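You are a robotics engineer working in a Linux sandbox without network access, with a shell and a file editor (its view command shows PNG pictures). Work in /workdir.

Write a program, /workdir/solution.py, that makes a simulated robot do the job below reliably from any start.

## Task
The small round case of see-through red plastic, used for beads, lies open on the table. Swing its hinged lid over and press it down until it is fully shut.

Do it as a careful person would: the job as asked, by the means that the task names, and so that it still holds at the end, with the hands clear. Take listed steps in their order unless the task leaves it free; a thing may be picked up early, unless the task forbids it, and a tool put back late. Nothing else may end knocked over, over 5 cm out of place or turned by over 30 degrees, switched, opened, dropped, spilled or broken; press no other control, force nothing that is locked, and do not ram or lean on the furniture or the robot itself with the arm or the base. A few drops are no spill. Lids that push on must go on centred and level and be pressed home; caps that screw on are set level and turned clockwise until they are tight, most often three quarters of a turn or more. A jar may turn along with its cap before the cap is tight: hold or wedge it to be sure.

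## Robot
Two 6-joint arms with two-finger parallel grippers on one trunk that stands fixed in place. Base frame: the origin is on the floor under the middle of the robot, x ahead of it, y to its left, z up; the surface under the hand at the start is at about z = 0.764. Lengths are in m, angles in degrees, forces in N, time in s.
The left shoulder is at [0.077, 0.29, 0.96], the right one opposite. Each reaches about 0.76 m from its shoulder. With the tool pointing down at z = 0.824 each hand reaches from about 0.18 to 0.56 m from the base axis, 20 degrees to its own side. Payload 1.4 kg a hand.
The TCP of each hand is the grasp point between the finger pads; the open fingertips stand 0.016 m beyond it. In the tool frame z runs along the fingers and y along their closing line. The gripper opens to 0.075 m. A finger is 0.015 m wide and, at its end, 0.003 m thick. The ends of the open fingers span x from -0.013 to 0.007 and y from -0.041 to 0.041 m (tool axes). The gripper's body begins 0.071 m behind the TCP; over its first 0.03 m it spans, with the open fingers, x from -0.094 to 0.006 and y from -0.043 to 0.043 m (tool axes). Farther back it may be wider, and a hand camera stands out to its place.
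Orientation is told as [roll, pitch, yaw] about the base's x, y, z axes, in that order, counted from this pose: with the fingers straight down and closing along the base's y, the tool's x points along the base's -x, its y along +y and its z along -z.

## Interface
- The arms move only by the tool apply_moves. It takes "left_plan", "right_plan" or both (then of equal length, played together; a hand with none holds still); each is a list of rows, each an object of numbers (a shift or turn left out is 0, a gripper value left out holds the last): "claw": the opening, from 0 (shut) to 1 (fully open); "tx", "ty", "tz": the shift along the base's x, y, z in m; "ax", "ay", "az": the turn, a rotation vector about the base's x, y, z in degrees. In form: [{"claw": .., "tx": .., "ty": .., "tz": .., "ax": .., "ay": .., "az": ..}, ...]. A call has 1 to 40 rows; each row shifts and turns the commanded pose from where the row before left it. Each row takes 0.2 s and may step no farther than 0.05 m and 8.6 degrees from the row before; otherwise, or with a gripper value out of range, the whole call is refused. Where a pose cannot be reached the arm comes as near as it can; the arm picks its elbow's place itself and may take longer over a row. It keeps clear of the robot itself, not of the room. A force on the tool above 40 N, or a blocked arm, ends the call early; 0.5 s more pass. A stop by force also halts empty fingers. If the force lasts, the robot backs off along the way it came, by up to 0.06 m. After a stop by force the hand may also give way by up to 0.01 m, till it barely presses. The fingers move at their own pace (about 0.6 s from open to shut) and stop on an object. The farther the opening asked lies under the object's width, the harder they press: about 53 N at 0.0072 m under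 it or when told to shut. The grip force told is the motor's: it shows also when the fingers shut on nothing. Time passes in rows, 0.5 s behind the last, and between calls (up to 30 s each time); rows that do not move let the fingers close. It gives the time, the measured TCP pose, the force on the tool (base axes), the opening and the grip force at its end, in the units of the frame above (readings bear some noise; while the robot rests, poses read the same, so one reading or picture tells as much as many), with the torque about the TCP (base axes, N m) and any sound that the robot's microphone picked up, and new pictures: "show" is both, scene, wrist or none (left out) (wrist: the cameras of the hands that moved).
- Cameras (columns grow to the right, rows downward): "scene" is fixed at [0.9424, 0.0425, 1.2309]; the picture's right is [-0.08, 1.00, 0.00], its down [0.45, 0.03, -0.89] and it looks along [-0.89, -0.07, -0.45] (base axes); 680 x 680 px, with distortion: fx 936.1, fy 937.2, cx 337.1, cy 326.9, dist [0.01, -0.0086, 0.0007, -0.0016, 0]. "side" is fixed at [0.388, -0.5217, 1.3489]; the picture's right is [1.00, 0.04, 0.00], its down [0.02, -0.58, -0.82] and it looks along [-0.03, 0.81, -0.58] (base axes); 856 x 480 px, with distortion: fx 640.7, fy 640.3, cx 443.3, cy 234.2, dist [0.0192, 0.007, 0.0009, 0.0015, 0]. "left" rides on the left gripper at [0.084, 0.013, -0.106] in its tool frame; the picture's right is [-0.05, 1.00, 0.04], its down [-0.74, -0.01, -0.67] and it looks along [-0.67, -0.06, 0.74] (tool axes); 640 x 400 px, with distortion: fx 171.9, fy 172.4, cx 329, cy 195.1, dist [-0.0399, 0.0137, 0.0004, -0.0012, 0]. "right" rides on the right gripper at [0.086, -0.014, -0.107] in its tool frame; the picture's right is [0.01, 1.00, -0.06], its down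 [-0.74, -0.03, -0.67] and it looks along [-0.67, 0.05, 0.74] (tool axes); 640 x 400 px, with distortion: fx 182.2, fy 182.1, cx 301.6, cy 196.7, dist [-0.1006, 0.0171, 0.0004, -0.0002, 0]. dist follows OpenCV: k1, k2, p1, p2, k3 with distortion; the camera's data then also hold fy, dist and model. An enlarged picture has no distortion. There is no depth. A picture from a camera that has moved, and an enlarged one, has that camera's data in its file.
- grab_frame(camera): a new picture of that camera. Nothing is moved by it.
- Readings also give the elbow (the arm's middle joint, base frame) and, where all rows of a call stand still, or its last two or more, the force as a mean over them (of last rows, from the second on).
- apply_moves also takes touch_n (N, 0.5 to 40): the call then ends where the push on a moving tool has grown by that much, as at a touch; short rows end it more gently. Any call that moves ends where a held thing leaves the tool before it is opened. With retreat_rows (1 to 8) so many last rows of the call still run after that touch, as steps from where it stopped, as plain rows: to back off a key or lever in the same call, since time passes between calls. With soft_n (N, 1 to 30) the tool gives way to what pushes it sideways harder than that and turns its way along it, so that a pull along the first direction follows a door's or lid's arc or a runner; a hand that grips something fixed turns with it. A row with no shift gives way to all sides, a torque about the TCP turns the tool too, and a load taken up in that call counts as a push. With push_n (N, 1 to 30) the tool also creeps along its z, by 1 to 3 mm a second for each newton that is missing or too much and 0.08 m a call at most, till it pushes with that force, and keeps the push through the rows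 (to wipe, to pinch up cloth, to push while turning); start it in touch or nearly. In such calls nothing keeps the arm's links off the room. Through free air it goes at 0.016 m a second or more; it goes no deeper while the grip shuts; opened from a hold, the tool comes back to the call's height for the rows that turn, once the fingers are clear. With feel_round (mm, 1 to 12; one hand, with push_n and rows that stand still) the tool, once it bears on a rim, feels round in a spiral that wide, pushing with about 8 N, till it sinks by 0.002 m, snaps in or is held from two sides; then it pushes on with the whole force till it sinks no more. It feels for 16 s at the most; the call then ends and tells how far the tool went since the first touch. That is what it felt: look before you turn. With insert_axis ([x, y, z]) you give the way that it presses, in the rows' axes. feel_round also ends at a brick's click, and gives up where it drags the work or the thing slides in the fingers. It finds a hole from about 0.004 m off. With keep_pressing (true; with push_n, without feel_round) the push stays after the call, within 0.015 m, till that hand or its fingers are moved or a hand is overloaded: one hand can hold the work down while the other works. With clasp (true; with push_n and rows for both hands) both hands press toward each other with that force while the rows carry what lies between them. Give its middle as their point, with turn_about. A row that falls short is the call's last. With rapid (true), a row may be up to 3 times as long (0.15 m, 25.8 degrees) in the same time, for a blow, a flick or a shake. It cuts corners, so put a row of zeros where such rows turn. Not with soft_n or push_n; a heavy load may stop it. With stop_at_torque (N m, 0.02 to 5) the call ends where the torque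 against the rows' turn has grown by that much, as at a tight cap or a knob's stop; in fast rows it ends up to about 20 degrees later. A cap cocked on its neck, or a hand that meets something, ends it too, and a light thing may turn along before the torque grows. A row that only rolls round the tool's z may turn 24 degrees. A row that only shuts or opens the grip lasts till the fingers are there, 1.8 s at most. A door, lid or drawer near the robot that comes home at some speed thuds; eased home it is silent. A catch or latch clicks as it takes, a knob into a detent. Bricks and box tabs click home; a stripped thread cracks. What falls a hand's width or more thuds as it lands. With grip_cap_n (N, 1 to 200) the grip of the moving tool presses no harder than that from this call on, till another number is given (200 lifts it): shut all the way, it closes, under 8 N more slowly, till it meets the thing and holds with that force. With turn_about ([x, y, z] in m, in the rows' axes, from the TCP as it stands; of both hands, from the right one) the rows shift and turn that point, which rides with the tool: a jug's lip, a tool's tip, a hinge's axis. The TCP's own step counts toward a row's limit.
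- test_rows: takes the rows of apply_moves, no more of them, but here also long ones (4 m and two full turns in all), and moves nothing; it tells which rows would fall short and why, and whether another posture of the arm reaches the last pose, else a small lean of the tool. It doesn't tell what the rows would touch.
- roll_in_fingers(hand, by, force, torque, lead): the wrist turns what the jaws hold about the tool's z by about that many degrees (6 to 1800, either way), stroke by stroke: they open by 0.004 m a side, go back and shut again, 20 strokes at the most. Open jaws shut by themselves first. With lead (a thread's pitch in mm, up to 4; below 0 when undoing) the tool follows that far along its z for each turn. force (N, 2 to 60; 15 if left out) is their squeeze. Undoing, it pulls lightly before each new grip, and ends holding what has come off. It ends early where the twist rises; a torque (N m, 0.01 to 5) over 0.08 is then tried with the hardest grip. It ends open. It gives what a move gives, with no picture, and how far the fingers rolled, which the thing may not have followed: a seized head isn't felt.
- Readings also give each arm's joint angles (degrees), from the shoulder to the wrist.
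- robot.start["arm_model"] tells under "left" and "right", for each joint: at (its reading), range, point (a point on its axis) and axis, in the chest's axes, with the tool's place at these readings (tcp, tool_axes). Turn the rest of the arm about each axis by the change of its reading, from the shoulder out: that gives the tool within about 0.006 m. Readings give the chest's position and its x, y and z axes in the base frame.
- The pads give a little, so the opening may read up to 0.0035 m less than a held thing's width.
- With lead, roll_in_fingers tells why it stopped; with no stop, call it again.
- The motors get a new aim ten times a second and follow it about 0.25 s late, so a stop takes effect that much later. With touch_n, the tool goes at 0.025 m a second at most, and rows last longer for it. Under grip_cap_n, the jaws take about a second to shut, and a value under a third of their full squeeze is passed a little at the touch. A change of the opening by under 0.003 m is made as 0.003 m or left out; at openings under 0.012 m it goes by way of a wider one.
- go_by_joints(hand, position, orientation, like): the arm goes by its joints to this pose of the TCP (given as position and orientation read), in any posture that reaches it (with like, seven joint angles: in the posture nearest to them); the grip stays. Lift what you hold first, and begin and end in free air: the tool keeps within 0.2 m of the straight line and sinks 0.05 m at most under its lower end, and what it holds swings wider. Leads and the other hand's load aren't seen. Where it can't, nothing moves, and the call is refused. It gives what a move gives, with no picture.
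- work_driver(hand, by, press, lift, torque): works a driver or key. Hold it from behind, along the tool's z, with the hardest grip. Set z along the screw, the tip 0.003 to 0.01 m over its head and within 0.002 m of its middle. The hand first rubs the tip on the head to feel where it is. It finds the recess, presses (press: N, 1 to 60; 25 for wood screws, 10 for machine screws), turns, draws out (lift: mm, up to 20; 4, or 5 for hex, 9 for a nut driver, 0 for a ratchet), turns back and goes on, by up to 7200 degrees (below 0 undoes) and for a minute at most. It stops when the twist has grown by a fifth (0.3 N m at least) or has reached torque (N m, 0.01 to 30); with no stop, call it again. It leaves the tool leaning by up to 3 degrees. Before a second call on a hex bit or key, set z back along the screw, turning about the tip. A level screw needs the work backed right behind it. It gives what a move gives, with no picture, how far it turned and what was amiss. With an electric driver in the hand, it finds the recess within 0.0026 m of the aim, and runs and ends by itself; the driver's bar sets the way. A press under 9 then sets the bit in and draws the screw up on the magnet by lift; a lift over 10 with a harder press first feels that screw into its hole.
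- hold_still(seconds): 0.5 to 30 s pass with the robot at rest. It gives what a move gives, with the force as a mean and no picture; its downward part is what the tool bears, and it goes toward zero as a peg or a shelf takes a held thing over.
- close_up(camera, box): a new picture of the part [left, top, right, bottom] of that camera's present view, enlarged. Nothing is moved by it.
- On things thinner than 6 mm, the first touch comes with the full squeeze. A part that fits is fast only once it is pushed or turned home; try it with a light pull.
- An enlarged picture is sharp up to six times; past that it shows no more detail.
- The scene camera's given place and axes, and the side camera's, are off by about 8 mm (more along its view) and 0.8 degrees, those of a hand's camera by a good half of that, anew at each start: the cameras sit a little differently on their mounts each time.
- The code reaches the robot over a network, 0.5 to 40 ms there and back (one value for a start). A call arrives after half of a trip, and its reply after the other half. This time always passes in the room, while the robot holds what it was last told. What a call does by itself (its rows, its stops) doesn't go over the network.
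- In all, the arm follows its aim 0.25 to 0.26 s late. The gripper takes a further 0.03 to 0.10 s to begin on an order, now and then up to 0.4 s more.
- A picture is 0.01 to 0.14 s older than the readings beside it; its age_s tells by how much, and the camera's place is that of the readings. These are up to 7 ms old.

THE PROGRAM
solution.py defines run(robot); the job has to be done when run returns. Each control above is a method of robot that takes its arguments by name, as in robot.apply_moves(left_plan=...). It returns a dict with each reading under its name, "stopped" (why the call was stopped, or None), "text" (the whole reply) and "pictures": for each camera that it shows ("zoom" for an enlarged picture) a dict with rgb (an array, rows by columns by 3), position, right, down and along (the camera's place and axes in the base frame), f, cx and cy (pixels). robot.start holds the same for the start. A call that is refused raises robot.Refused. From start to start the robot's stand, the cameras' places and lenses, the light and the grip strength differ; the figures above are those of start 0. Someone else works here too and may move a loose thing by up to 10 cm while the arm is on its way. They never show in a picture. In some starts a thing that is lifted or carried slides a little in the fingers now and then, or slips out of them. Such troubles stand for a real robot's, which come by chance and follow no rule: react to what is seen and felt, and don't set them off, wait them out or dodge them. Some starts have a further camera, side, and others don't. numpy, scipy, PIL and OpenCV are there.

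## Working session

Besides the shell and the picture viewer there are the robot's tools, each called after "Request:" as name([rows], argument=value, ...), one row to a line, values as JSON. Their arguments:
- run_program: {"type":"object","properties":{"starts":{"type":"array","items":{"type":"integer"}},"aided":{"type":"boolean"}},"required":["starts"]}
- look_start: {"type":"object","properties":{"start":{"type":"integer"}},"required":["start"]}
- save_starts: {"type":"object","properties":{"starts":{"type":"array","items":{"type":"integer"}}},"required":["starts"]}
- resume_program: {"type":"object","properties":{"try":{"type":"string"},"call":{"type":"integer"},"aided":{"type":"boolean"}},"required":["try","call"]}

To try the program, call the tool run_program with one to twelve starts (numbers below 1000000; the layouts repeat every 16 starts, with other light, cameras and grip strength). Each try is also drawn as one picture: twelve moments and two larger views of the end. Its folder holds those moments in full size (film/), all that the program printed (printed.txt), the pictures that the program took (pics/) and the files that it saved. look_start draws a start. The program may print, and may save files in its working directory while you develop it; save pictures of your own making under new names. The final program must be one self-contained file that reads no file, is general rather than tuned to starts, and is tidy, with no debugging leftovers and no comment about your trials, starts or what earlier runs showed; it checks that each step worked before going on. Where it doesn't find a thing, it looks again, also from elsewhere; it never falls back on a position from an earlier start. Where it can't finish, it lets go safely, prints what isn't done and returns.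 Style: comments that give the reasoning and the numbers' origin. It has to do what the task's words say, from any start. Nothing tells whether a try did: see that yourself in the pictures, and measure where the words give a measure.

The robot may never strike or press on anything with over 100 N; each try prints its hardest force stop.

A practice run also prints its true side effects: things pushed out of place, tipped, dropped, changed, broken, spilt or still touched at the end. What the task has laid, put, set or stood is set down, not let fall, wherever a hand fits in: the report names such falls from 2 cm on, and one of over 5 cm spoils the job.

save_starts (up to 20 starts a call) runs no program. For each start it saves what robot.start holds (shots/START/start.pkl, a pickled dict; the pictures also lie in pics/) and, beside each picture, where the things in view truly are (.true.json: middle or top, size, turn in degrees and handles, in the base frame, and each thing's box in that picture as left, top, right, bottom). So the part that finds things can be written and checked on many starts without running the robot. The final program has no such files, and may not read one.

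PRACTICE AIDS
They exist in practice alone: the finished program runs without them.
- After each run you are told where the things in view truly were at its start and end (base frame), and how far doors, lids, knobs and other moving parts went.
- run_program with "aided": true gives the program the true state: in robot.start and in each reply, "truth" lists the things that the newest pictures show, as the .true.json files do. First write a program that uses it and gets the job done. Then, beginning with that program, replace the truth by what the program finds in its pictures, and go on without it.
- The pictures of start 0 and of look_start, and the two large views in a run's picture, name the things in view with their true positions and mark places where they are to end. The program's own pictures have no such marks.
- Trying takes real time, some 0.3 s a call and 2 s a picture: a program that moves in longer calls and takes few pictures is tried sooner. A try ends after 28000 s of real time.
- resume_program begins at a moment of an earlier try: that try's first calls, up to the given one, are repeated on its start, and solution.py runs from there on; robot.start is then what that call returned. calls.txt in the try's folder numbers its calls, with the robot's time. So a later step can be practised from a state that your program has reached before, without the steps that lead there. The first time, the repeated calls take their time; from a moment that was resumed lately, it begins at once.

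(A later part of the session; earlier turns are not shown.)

Request:
run_program(starts=[1000,1001,1002,1003,1004,1005,1006,1007,1008,1009,1010,1011])

```text
start 1000: the program ran to its end; ended at 40 s after 31 calls; force stops 0; side effects: none; picture: runs/021_start1000/film.png
truly, at the start (base frame, m): bead case lid middle [0.459, -0.025, 0.872], turned to 130.0 degrees (shut 0.0, open 130.0); round bead case middle [0.459, -0.027, 0.801], turned -96.0 degrees; white paper sheet middle [0.59, 0.12, 0.763], its own corners [[0.457, 0.235, 0.763], [0.445, 0.02, 0.763], [0.724, 0.005, 0.763], [0.735, 0.221, 0.763]], 100% lying open; white paper strip middle [0.44, -0.402, 0.763], its own corners [[0.402, -0.256, 0.763], [0.354, -0.526, 0.763], [0.477, -0.548, 0.763], [0.525, -0.277, 0.763]], 100% lying open; teaspoon middle [0.561, -0.017, 0.77], turned -4.0 degrees; sponge middle [0.585, 0.314, 0.779]; gem bowl middle [0.643, -0.128, 0.802], turned -104.0 degrees; plywood gift tag middle [0.48, 0.425, 0.764], turned -119.0 degrees; heart print vase middle [0.605, -0.392, 0.835], turned -94.0 degrees
truly, at the end (base frame, m): bead case lid middle [0.457, -0.052, 0.821], turned to -0.0 degrees (shut 0.0, open 130.0); round bead case middle [0.459, -0.027, 0.801], turned -95.0 degrees; teaspoon middle [0.561, -0.017, 0.77], turned -4.0 degrees; gem bowl middle [0.643, -0.128, 0.802], turned -104.0 degrees; plywood gift tag middle [0.48, 0.425, 0.764], turned -119.0 degrees; white paper sheet middle [0.59, 0.12, 0.763], its own corners [[0.457, 0.235, 0.763], [0.445, 0.02, 0.763], [0.724, 0.005, 0.763], [0.735, 0.221, 0.763]], 100% lying open; sponge middle [0.585, 0.314, 0.779]; white paper strip middle [0.44, -0.402, 0.763], its own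 corners [[0.402, -0.256, 0.763], [0.354, -0.526, 0.763], [0.477, -0.548, 0.763], [0.525, -0.277, 0.763]], 100% lying open; heart print vase middle [0.605, -0.392, 0.835], turned -94.0 degrees
truly, parts that move: bead case lid turns from 0 (shut) to 130 (open) degrees: 130 at the start, -0 to 130 on the way, -0 at the end
The catch clicked.
Done: the lid is shut (seen at -0.2 degrees).

start 1001: the program ran to its end; ended at 40 s after 31 calls; force stops 0; side effects: none; picture: runs/021_start1001/film.png
truly, at the start (base frame, m): bead case lid middle [0.501, 0.043, 0.879], turned to 130.0 degrees (shut 0.0, open 130.0); round bead case middle [0.501, 0.042, 0.808], turned -90.0 degrees; wooden bead middle [0.502, 0.026, 0.78], turned -80.0 degrees; teaspoon middle [0.601, 0.061, 0.776], turned 2.0 degrees; white paper sheet middle [0.617, 0.201, 0.769], its own corners [[0.472, 0.302, 0.769], [0.483, 0.087, 0.769], [0.762, 0.1, 0.769], [0.751, 0.316, 0.769]], 100% lying open; white paper strip middle [0.52, -0.333, 0.769], its own corners [[0.468, -0.192, 0.769], [0.448, -0.466, 0.769], [0.573, -0.475, 0.769], [0.593, -0.201, 0.769]], 100% lying open; sponge middle [0.563, 0.407, 0.785]
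truly, at the end (base frame, m): bead case lid middle [0.5, 0.018, 0.828], turned to -0.0 degrees (shut 0.0, open 130.0); round bead case middle [0.501, 0.043, 0.808], turned -92.0 degrees; wooden bead middle [0.501, 0.027, 0.78], turned -83.0 degrees; teaspoon middle [0.601, 0.061, 0.776], turned 2.0 degrees; white paper sheet middle [0.617, 0.201, 0.769], its own corners [[0.472, 0.302, 0.769], [0.483, 0.087, 0.769], [0.762, 0.1, 0.769], [0.751, 0.316, 0.769]], 100% lying open; white paper strip middle [0.52, -0.333, 0.769], its own corners [[0.468, -0.192, 0.769], [0.448, -0.466, 0.769], [0.573, -0.475, 0.769], [0.593, -0.201, 0.769]], 100% lying open; gem bowl middle [0.721, -0.009, 0.808], turned -90.0 degrees; sponge middle [0.563, 0.407, 0.785]; string art plaque middle [0.579, -0.589, 0.927], turned 173.0 degrees; paint brush middle [0.578, -0.502, 0.773], turned 6.0 degrees; paint dish middle [0.807, 0.1, 0.782], turned -57.0 degrees
truly, parts that move: bead case lid turns from 0 (shut) to 130 (open) degrees: 130 at the start, -0 to 130 on the way, -0 at the end
The catch clicked.
Done: the lid is shut (seen at -0.6 degrees).

start 1002: the program ran to its end; ended at 41 s after 31 calls; force stops 0; side effects: none; picture: runs/021_start1002/film.png
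truly, at the start (base frame, m): bead case lid middle [0.474, -0.049, 0.871], turned to 125.0 degrees (shut 0.0, open 130.0); round bead case middle [0.474, -0.048, 0.8], turned -93.0 degrees; wooden bead middle [0.474, -0.064, 0.772], turned -83.0 degrees; wooden bead middle [0.473, -0.048, 0.772], turned -82.0 degrees; wooden bead middle [0.476, -0.032, 0.772], turned -84.0 degrees; white paper strip middle [0.476, -0.424, 0.761], its own corners [[0.43, -0.28, 0.761], [0.398, -0.553, 0.761], [0.522, -0.568, 0.761], [0.554, -0.295, 0.761]], 100% lying open; teaspoon middle [0.575, -0.033, 0.768], turned -1.0 degrees; white paper sheet middle [0.597, 0.106, 0.761], its own corners [[0.457, 0.214, 0.761], [0.458, -0.002, 0.761], [0.737, -0.002, 0.761], [0.736, 0.214, 0.761]], 100% lying open; gem bowl middle [0.679, -0.158, 0.801], turned -65.0 degrees; sponge middle [0.542, 0.32, 0.778]
truly, at the end (base frame, m): bead case lid middle [0.473, -0.074, 0.82], turned to -0.0 degrees (shut 0.0, open 130.0); round bead case middle [0.474, -0.049, 0.8], turned -92.0 degrees; wooden bead middle [0.474, -0.065, 0.772], turned -82.0 degrees; wooden bead middle [0.472, -0.049, 0.772], turned -83.0 degrees; wooden bead middle [0.475, -0.033, 0.772], turned -88.0 degrees; teaspoon middle [0.575, -0.033, 0.768], turned -1.0 degrees; gem bowl middle [0.679, -0.158, 0.801], turned -65.0 degrees; sponge middle [0.542, 0.32, 0.778]; plywood gift tag middle [0.495, 0.434, 0.763], turned -135.0 degrees; white paper sheet middle [0.597, 0.106, 0.761], its own corners [[0.457, 0.214, 0.761], [0.458, -0.002, 0.761], [0.737, -0.002, 0.761], [0.736, 0.214, 0.761]], 100% lying open; white paper strip middle [0.476, -0.424, 0.761], its own corners [[0.43, -0.28, 0.761], [0.398, -0.553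, 0.761], [0.522, -0.568, 0.761], [0.554, -0.295, 0.761]], 100% lying open; ink pad lid middle [0.508, 0.576, 0.778], turned to -0.0 degrees (shut 0.0, open 180.0); heart print vase middle [0.679, -0.393, 0.834], turned -93.0 degrees; ink pad middle [0.509, 0.576, 0.768], turned -93.0 degrees
truly, parts that move: bead case lid turns from 0 (shut) to 130 (open) degrees: 125 at the start, -0 to 125 on the way, -0 at the end; ink pad lid turns from 0 (shut) to 180 (open) degrees: -0 at the start, -0 to -0 on the way, -0 at the end
The catch clicked.
Done: the lid is shut (seen at -0.4 degrees).

start 1003: the program ran to its end; ended at 40 s after 31 calls; force stops 0; side effects: none; picture: runs/021_start1003/film.png
truly, at the start (base frame, m): bead case lid middle [0.52, -0.01, 0.864], turned to 116.7 degrees (shut 0.0, open 130.0); round bead case middle [0.52, -0.004, 0.794], turned -92.0 degrees; sponge middle [0.517, 0.358, 0.771]; white paper sheet middle [0.639, 0.153, 0.755], its own corners [[0.497, 0.258, 0.755], [0.503, 0.042, 0.755], [0.781, 0.049, 0.755], [0.776, 0.265, 0.755]], 100% lying open; white paper strip middle [0.53, -0.379, 0.755], its own corners [[0.481, -0.236, 0.755], [0.455, -0.51, 0.755], [0.579, -0.522, 0.755], [0.606, -0.248, 0.755]], 100% lying open; teaspoon middle [0.621, 0.014, 0.762], turned 0.0 degrees
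truly, at the end (base frame, m): bead case lid middle [0.52, -0.031, 0.814], turned to -0.0 degrees (shut 0.0, open 130.0); round bead case middle [0.52, -0.006, 0.794], turned -89.0 degrees; teaspoon middle [0.621, 0.014, 0.762], turned 0.0 degrees; gem bowl middle [0.718, -0.074, 0.794], turned -85.0 degrees; sponge middle [0.517, 0.358, 0.771]; white paper sheet middle [0.639, 0.153, 0.755], its own corners [[0.497, 0.258, 0.755], [0.503, 0.042, 0.755], [0.781, 0.049, 0.755], [0.776, 0.265, 0.755]], 100% lying open; white paper strip middle [0.53, -0.379, 0.755], its own corners [[0.481, -0.236, 0.755], [0.455, -0.51, 0.755], [0.579, -0.522, 0.755], [0.606, -0.248, 0.755]], 100% lying open; heart print vase middle [0.722, -0.341, 0.828], turned -84.0 degrees; plywood gift tag middle [0.589, 0.479, 0.756], turned -120.0 degrees
truly, parts that move: bead case lid turns from 0 (shut) to 130 (open) degrees: 116.7 at the start, -0 to 116.7 on the way, -0 at the end
The catch clicked.
Done: the lid is shut (seen at 0.2 degrees).

start 1004: the program ran to its end; ended at 39 s after 31 calls; force stops 0; side effects: none; picture: runs/021_start1004/film.png
truly, at the start (base frame, m): bead case lid middle [0.455, -0.046, 0.866], turned to 125.0 degrees (shut 0.0, open 130.0); round bead case middle [0.456, -0.044, 0.795], turned -96.0 degrees; white paper strip middle [0.437, -0.419, 0.756], its own corners [[0.399, -0.273, 0.756], [0.351, -0.544, 0.756], [0.474, -0.566, 0.758], [0.522, -0.295, 0.756]], 100% lying open; white paper sheet middle [0.587, 0.103, 0.756], its own corners [[0.453, 0.218, 0.756], [0.442, 0.002, 0.756], [0.72, -0.012, 0.756], [0.732, 0.203, 0.756]], 100% lying open; teaspoon middle [0.557, -0.035, 0.763], turned -4.0 degrees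; gem bowl middle [0.654, -0.134, 0.795], turned -65.0 degrees; sponge middle [0.548, 0.341, 0.772]; heart print vase middle [0.567, -0.498, 0.829], turned -53.0 degrees; plywood gift tag middle [0.491, 0.435, 0.757], turned -93.0 degrees
truly, at the end (base frame, m): bead case lid middle [0.453, -0.071, 0.815], turned to -0.0 degrees (shut 0.0, open 130.0); round bead case middle [0.455, -0.046, 0.795], turned -94.0 degrees; teaspoon middle [0.557, -0.035, 0.763], turned -4.0 degrees; gem bowl middle [0.654, -0.134, 0.795], turned -65.0 degrees; sponge middle [0.548, 0.341, 0.772]; plywood gift tag middle [0.491, 0.435, 0.757], turned -93.0 degrees; white paper sheet middle [0.587, 0.103, 0.756], its own corners [[0.453, 0.218, 0.756], [0.442, 0.002, 0.756], [0.72, -0.012, 0.756], [0.732, 0.203, 0.756]], 100% lying open; white paper strip middle [0.437, -0.419, 0.756], its own corners [[0.399, -0.273, 0.756], [0.351, -0.544, 0.756], [0.474, -0.566, 0.758], [0.522, -0.295, 0.756]], 100% lying open; plywood gift tag middle [0.623, 0.429, 0.757], turned -68.0 degrees; ink pad lid middle [0.524, 0.577, 0.773], turned to -0.0 degrees (shut 0.0, open 180.0)
truly, parts that move: bead case lid turns from 0 (shut) to 130 (open) degrees: 125 at the start, -0 to 125 on the way, -0 at the end; ink pad lid turns from 0 (shut) to 180 (open) degrees: -0 at the start, -0 to -0 on the way, -0 at the end
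The catch clicked.
Done: the lid is shut (seen at 0.1 degrees).

start 1005: the program ran to its end; ended at 39 s after 31 calls; force stops 0; side effects: none; picture: runs/021_start1005/film.png
truly, at the start (base frame, m): bead case lid middle [0.474, 0.067, 0.877], turned to 119.2 degrees (shut 0.0, open 130.0); round bead case middle [0.474, 0.071, 0.806], turned -89.0 degrees; white paper sheet middle [0.585, 0.234, 0.768], its own corners [[0.438, 0.331, 0.768], [0.454, 0.115, 0.768], [0.733, 0.137, 0.768], [0.716, 0.352, 0.768]], 100% lying open; sponge middle [0.494, 0.446, 0.784]; white paper strip middle [0.503, -0.303, 0.768], its own corners [[0.447, -0.163, 0.768], [0.435, -0.438, 0.768], [0.56, -0.444, 0.768], [0.572, -0.169, 0.768]], 100% lying open; teaspoon middle [0.574, 0.094, 0.774], turned 3.0 degrees; plywood gift tag middle [0.473, 0.541, 0.769], turned -142.0 degrees; gem bowl middle [0.666, 0.001, 0.807], turned -114.0 degrees
truly, at the end (base frame, m): bead case lid middle [0.474, 0.046, 0.826], turned to -0.0 degrees (shut 0.0, open 130.0); round bead case middle [0.474, 0.071, 0.806], turned -89.0 degrees; teaspoon middle [0.574, 0.094, 0.774], turned 3.0 degrees; white paper sheet middle [0.585, 0.234, 0.768], its own corners [[0.438, 0.331, 0.768], [0.454, 0.115, 0.768], [0.733, 0.137, 0.768], [0.716, 0.352, 0.768]], 100% lying open; white paper strip middle [0.503, -0.303, 0.768], its own corners [[0.447, -0.163, 0.768], [0.435, -0.438, 0.768], [0.56, -0.444, 0.768], [0.572, -0.169, 0.768]], 100% lying open; gem bowl middle [0.666, 0.001, 0.807], turned -114.0 degrees; sponge middle [0.494, 0.446, 0.784]; string art plaque middle [0.569, -0.558, 0.925], turned 174.0 degrees; butterfly box flap middle [0.593, -0.513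, 0.823], turned to -0.0 degrees (shut 0.0, open 95.0); easel strut middle [0.565, -0.596, 0.901], turned to 45.2 degrees (shut 0.0, open 45.0); paint dish middle [0.777, 0.168, 0.781], turned -70.0 degrees
truly, parts that move: bead case lid turns from 0 (shut) to 130 (open) degrees: 119.2 at the start, -0 to 119.2 on the way, -0 at the end; butterfly box flap turns from 0 (shut) to 95 (open) degrees: -0 at the start, -0 to -0 on the way, -0 at the end; easel strut turns from 0 (shut) to 45 (open) degrees: 45.2 at the start, 45.2 to 45.2 on the way, 45.2 at the end
The catch clicked.
Done: the lid is shut (seen at -0.3 degrees).

start 1006: the program ran to its end; ended at 41 s after 31 calls; force stops 0; side effects: none; picture: runs/021_start1006/film.png
truly, at the start (base frame, m): bead case lid middle [0.475, -0.027, 0.875], turned to 125.0 degrees (shut 0.0, open 130.0); round bead case middle [0.476, -0.026, 0.804], turned -92.0 degrees; wooden bead middle [0.477, -0.01, 0.776], turned -84.0 degrees; wooden bead middle [0.474, -0.026, 0.776], turned -82.0 degrees; wooden bead middle [0.475, -0.042, 0.776], turned -82.0 degrees; white paper sheet middle [0.597, 0.129, 0.765], its own corners [[0.457, 0.235, 0.765], [0.459, 0.02, 0.765], [0.738, 0.022, 0.765], [0.736, 0.238, 0.765]], 100% lying open; white paper strip middle [0.48, -0.401, 0.765], its own corners [[0.435, -0.257, 0.765], [0.401, -0.53, 0.765], [0.525, -0.545, 0.765], [0.559, -0.272, 0.765]], 100% lying open; teaspoon middle [0.576, -0.01, 0.772], turned 0.0 degrees; sponge middle [0.54, 0.364, 0.781]; plywood gift tag middle [0.465, 0.429, 0.767], turned -74.0 degrees; gem bowl middle [0.675, -0.104, 0.804], turned -114.0 degrees
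truly, at the end (base frame, m): bead case lid middle [0.474, -0.053, 0.824], turned to -0.0 degrees (shut 0.0, open 130.0); round bead case middle [0.474, -0.028, 0.804], turned -90.0 degrees; wooden bead middle [0.475, -0.043, 0.776], turned -80.0 degrees; wooden bead middle [0.473, -0.028, 0.776], turned -80.0 degrees; wooden bead middle [0.475, -0.012, 0.776], turned -83.0 degrees; teaspoon middle [0.576, -0.01, 0.772], turned 0.0 degrees; plywood gift tag middle [0.465, 0.429, 0.767], turned -74.0 degrees; gem bowl middle [0.675, -0.104, 0.804], turned -114.0 degrees; sponge middle [0.54, 0.364, 0.781]; white paper sheet middle [0.597, 0.129, 0.765], its own corners [[0.457, 0.235, 0.765], [0.459, 0.02, 0.765], [0.738, 0.022, 0.765], [0.736, 0.238, 0.765]], 100% lying open; white paper strip middle [0.48, -0.401, 0.765], its own corners [[0.435, -0.257, 0.765], [0.401, -0.53, 0.765], [0.525, -0.545, 0.765], [0.559, -0.272, 0.765]], 100% lying open; ink pad lid middle [0.505, 0.598, 0.782], turned to -0.0 degrees (shut 0.0, open 180.0)
truly, parts that move: bead case lid turns from 0 (shut) to 130 (open) degrees: 125 at the start, -0 to 125 on the way, -0 at the end; ink pad lid turns from 0 (shut) to 180 (open) degrees: -0 at the start, -0 to -0 on the way, -0 at the end
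The catch clicked.
Done: the lid is shut (seen at -0.3 degrees).

start 1007: the program ran to its end; ended at 42 s after 31 calls; force stops 0; side effects: none; picture: runs/021_start1007/film.png
truly, at the start (base frame, m): bead case lid middle [0.512, -0.012, 0.875], turned to 130.0 degrees (shut 0.0, open 130.0); round bead case middle [0.512, -0.014, 0.804], turned -92.0 degrees; white paper strip middle [0.519, -0.389, 0.766], its own corners [[0.468, -0.247, 0.766], [0.445, -0.521, 0.766], [0.57, -0.531, 0.766], [0.593, -0.257, 0.766]], 100% lying open; teaspoon middle [0.619, -0.018, 0.772], turned 8.0 degrees; gem bowl middle [0.698, -0.119, 0.805], turned -62.0 degrees; sponge middle [0.542, 0.331, 0.782]
truly, at the end (base frame, m): bead case lid middle [0.511, -0.039, 0.824], turned to -0.0 degrees (shut 0.0, open 130.0); round bead case middle [0.512, -0.014, 0.804], turned -92.0 degrees; teaspoon middle [0.619, -0.018, 0.772], turned 8.0 degrees; gem bowl middle [0.698, -0.119, 0.805], turned -62.0 degrees; sponge middle [0.542, 0.331, 0.782]; white paper sheet middle [0.632, 0.143, 0.766], its own corners [[0.49, 0.248, 0.766], [0.495, 0.032, 0.766], [0.774, 0.038, 0.766], [0.769, 0.254, 0.766]], 100% lying open; plywood gift tag middle [0.496, 0.469, 0.767], turned -110.0 degrees; white paper strip middle [0.519, -0.389, 0.766], its own corners [[0.468, -0.247, 0.766], [0.445, -0.521, 0.766], [0.57, -0.531, 0.766], [0.593, -0.257, 0.766]], 100% lying open; LED tea light middle [0.806, -0.054, 0.783], turned -121.0 degrees; heart print vase middle [0.713, -0.349, 0.838], turned -83.0 degrees
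truly, parts that move: bead case lid turns from 0 (shut) to 130 (open) degrees: 130 at the start, -0 to 130 on the way, -0 at the end
The catch clicked.
Done: the lid is shut (seen at 0.0 degrees).

start 1008: the program ran to its end; ended at 39 s after 31 calls; force stops 0; side effects: none; picture: runs/021_start1008/film.png
truly, at the start (base frame, m): bead case lid middle [0.488, -0.01, 0.873], turned to 125.0 degrees (shut 0.0, open 130.0); round bead case middle [0.488, -0.008, 0.802], turned -88.0 degrees; wooden bead middle [0.488, 0.007, 0.774], turned -80.0 degrees; wooden bead middle [0.489, -0.024, 0.774], turned -78.0 degrees; wooden bead middle [0.487, -0.008, 0.774], turned -78.0 degrees; white paper sheet middle [0.598, 0.155, 0.764], its own corners [[0.45, 0.251, 0.764], [0.468, 0.036, 0.764], [0.746, 0.059, 0.764], [0.728, 0.274, 0.764]], 100% lying open; white paper strip middle [0.52, -0.383, 0.764], its own corners [[0.463, -0.243, 0.764], [0.452, -0.518, 0.764], [0.577, -0.523, 0.764], [0.588, -0.248, 0.764]], 100% lying open; teaspoon middle [0.588, 0.014, 0.771], turned 4.0 degrees; sponge middle [0.578, 0.335, 0.78]; plywood gift tag middle [0.486, 0.448, 0.765], turned -121.0 degrees; gem bowl middle [0.694, -0.089, 0.803], turned -113.0 degrees
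truly, at the end (base frame, m): bead case lid middle [0.489, -0.035, 0.822], turned to -0.0 degrees (shut 0.0, open 130.0); round bead case middle [0.488, -0.01, 0.802], turned -86.0 degrees; wooden bead middle [0.489, -0.025, 0.774], turned -73.0 degrees; wooden bead middle [0.486, -0.01, 0.774], turned -73.0 degrees; wooden bead middle [0.487, 0.006, 0.774], turned -75.0 degrees; teaspoon middle [0.588, 0.014, 0.771], turned 4.0 degrees; gem bowl middle [0.694, -0.089, 0.803], turned -113.0 degrees; plywood gift tag middle [0.486, 0.448, 0.765], turned -121.0 degrees; white paper sheet middle [0.598, 0.155, 0.764], its own corners [[0.45, 0.251, 0.764], [0.468, 0.036, 0.764], [0.746, 0.059, 0.764], [0.728, 0.274, 0.764]], 100% lying open; sponge middle [0.578, 0.335, 0.78]; white paper strip middle [0.52, -0.383, 0.764], its own corners [[0.463, -0.243, 0.764], [0.452, -0.518, 0.764], [0.577, -0.523, 0.764], [0.588, -0.248, 0.764]], 100% lying open; ink pad lid middle [0.472, 0.616, 0.78], turned to -0.0 degrees (shut 0.0, open 180.0)
truly, parts that move: bead case lid turns from 0 (shut) to 130 (open) degrees: 125 at the start, 0 to 125 on the way, -0 at the end; ink pad lid turns from 0 (shut) to 180 (open) degrees: -0 at the start, -0 to -0 on the way, -0 at the end
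The catch clicked.
Done: the lid is shut (seen at -0.6 degrees).

start 1009: the program ran to its end; ended at 43 s after 35 calls; force stops 0; side effects: none; picture: runs/021_start1009/film.png
truly, at the start (base frame, m): bead case lid middle [0.541, 0.012, 0.864], turned to 130.0 degrees (shut 0.0, open 130.0); round bead case middle [0.541, 0.01, 0.793], turned -89.0 degrees; sponge middle [0.584, 0.346, 0.77]; white paper strip middle [0.568, -0.364, 0.754], its own corners [[0.512, -0.224, 0.754], [0.498, -0.498, 0.754], [0.623, -0.505, 0.754], [0.637, -0.23, 0.754]], 100% lying open; white paper sheet middle [0.653, 0.172, 0.754], its own corners [[0.506, 0.27, 0.754], [0.521, 0.055, 0.754], [0.799, 0.075, 0.754], [0.784, 0.29, 0.754]], 100% lying open; teaspoon middle [0.64, 0.032, 0.761], turned 3.0 degrees
truly, at the end (base frame, m): bead case lid middle [0.536, -0.012, 0.813], turned to -0.0 degrees (shut 0.0, open 130.0); round bead case middle [0.538, 0.013, 0.793], turned -94.0 degrees; teaspoon middle [0.64, 0.032, 0.761], turned 3.0 degrees; white paper sheet middle [0.653, 0.172, 0.754], its own corners [[0.506, 0.27, 0.754], [0.521, 0.055, 0.754], [0.799, 0.075, 0.754], [0.784, 0.29, 0.754]], 100% lying open; sponge middle [0.584, 0.346, 0.77]; gem bowl middle [0.748, -0.083, 0.793], turned -110.0 degrees; white paper strip middle [0.568, -0.364, 0.754], its own corners [[0.512, -0.224, 0.754], [0.498, -0.498, 0.754], [0.623, -0.505, 0.754], [0.637, -0.23, 0.754]], 100% lying open
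truly, parts that move: bead case lid turns from 0 (shut) to 130 (open) degrees: 130 at the start, -0 to 130 on the way, -0 at the end
The catch clicked.
Done: the lid is shut (seen at -0.2 degrees).

start 1010: the program ran to its end; ended at 40 s after 31 calls; force stops 0; side effects: none; picture: runs/021_start1010/film.png
truly, at the start (base frame, m): bead case lid middle [0.542, -0.078, 0.863], turned to 121.1 degrees (shut 0.0, open 130.0); round bead case middle [0.543, -0.075, 0.792], turned -96.0 degrees; sponge middle [0.561, 0.259, 0.769]
truly, at the end (base frame, m): bead case lid middle [0.54, -0.101, 0.812], turned to -0.0 degrees (shut 0.0, open 130.0); round bead case middle [0.542, -0.076, 0.792], turned -95.0 degrees; teaspoon middle [0.644, -0.065, 0.76], turned -4.0 degrees; gem bowl middle [0.744, -0.16, 0.792], turned -101.0 degrees; white paper sheet middle [0.674, 0.072, 0.753], its own corners [[0.54, 0.188, 0.753], [0.529, -0.028, 0.753], [0.807, -0.043, 0.753], [0.819, 0.173, 0.753]], 100% lying open; sponge middle [0.561, 0.259, 0.769]; white paper strip middle [0.523, -0.45, 0.753], its own corners [[0.486, -0.303, 0.753], [0.438, -0.574, 0.753], [0.561, -0.596, 0.753], [0.609, -0.325, 0.753]], 100% lying open; plywood gift tag middle [0.598, 0.408, 0.755], turned -50.0 degrees
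truly, parts that move: bead case lid turns from 0 (shut) to 130 (open) degrees: 121.1 at the start, -0 to 121.1 on the way, -0 at the end
The catch clicked.
Done: the lid is shut (seen at 0.2 degrees).

start 1011: the program ran to its end; ended at 39 s after 31 calls; force stops 0; side effects: none; picture: runs/021_start1011/film.png
truly, at the start (base frame, m): bead case lid middle [0.506, 0.068, 0.875], turned to 118.8 degrees (shut 0.0, open 130.0); round bead case middle [0.506, 0.072, 0.805], turned -83.0 degrees; sponge middle [0.474, 0.423, 0.782]; white paper sheet middle [0.601, 0.245, 0.766], its own corners [[0.445, 0.327, 0.766], [0.482, 0.115, 0.766], [0.757, 0.162, 0.766], [0.72, 0.375, 0.766]], 100% lying open; teaspoon middle [0.603, 0.104, 0.773], turned 9.0 degrees; white paper strip middle [0.57, -0.298, 0.766], its own corners [[0.501, -0.164, 0.766], [0.514, -0.438, 0.766], [0.639, -0.432, 0.766], [0.626, -0.157, 0.766]], 100% lying open
truly, at the end (base frame, m): bead case lid middle [0.506, 0.049, 0.825], turned to -0.0 degrees (shut 0.0, open 130.0); round bead case middle [0.504, 0.074, 0.805], turned -86.0 degrees; teaspoon middle [0.603, 0.104, 0.773], turned 9.0 degrees; white paper sheet middle [0.601, 0.245, 0.766], its own corners [[0.445, 0.327, 0.766], [0.482, 0.115, 0.766], [0.757, 0.162, 0.766], [0.72, 0.375, 0.766]], 100% lying open; sponge middle [0.474, 0.423, 0.782]; white paper strip middle [0.57, -0.298, 0.766], its own corners [[0.501, -0.164, 0.766], [0.514, -0.438, 0.766], [0.639, -0.432, 0.766], [0.626, -0.157, 0.766]], 100% lying open; gem bowl middle [0.731, 0.008, 0.805], turned -96.0 degrees; paint dish middle [0.809, 0.161, 0.779], turned -105.0 degrees
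truly, parts that move: bead case lid turns from 0 (shut) to 130 (open) degrees: 118.8 at the start, 0 to 118.8 on the way, -0 at the end
The catch clicked.
Done: the lid is shut (seen at -0.3 degrees).
```

```bash
cd /workdir && cut -c1-60 runs/021_start1009/calls.txt | awk '{printf "%s | ", $0}' | sed 's/  */ /g' | cut -c1-2200; echo; for d in runs/021*; do ls $d/pics | sed 's/.*_//; s/\..*//' | sort -u | tr '\n' ' '; echo -n '/ '; done
```

```text
1 0.1 s grab_frame | 2 5.2 s apply_moves | 3 5.2 s test_rows | 4 5.2 s test_rows | 5 5.3 s test_rows | 6 7.6 s apply_moves | 7 8.4 s go_by_joints | 8 9.5 s apply_moves | 9 10.8 s apply_moves | 10 10.9 s close_up | 11 11.0 s close_up | 12 11.5 s test_rows | 13 11.5 s test_rows | 14 11.5 s test_rows | 15 13.5 s apply_moves | 16 13.5 s close_up | 17 18.0 s apply_moves | 18 19.6 s apply_moves | 19 20.9 s apply_moves | 20 20.9 s close_up | 21 23.1 s apply_moves | 22 25.4 s apply_moves | 23 25.4 s close_up | 24 26.9 s apply_moves | 25 26.9 s close_up | 26 28.2 s apply_moves | 27 29.8 s apply_moves | 28 32.0 s apply_moves | 29 33.7 s apply_moves | 30 35.4 s apply_moves | 31 37.2 s apply_moves | 32 38.9 s apply_moves | 33 38.9 s close_up | 34 40.4 s apply_moves | 35 43.1 s apply_moves | 

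left right scene side zoom / left right scene side zoom / left right scene side zoom / left right scene side zoom / left right scene side zoom / left right scene side zoom / left right scene side zoom / left right scene side zoom / left right scene side zoom / left right scene side zoom / left right scene side zoom / left right scene side zoom / 
```

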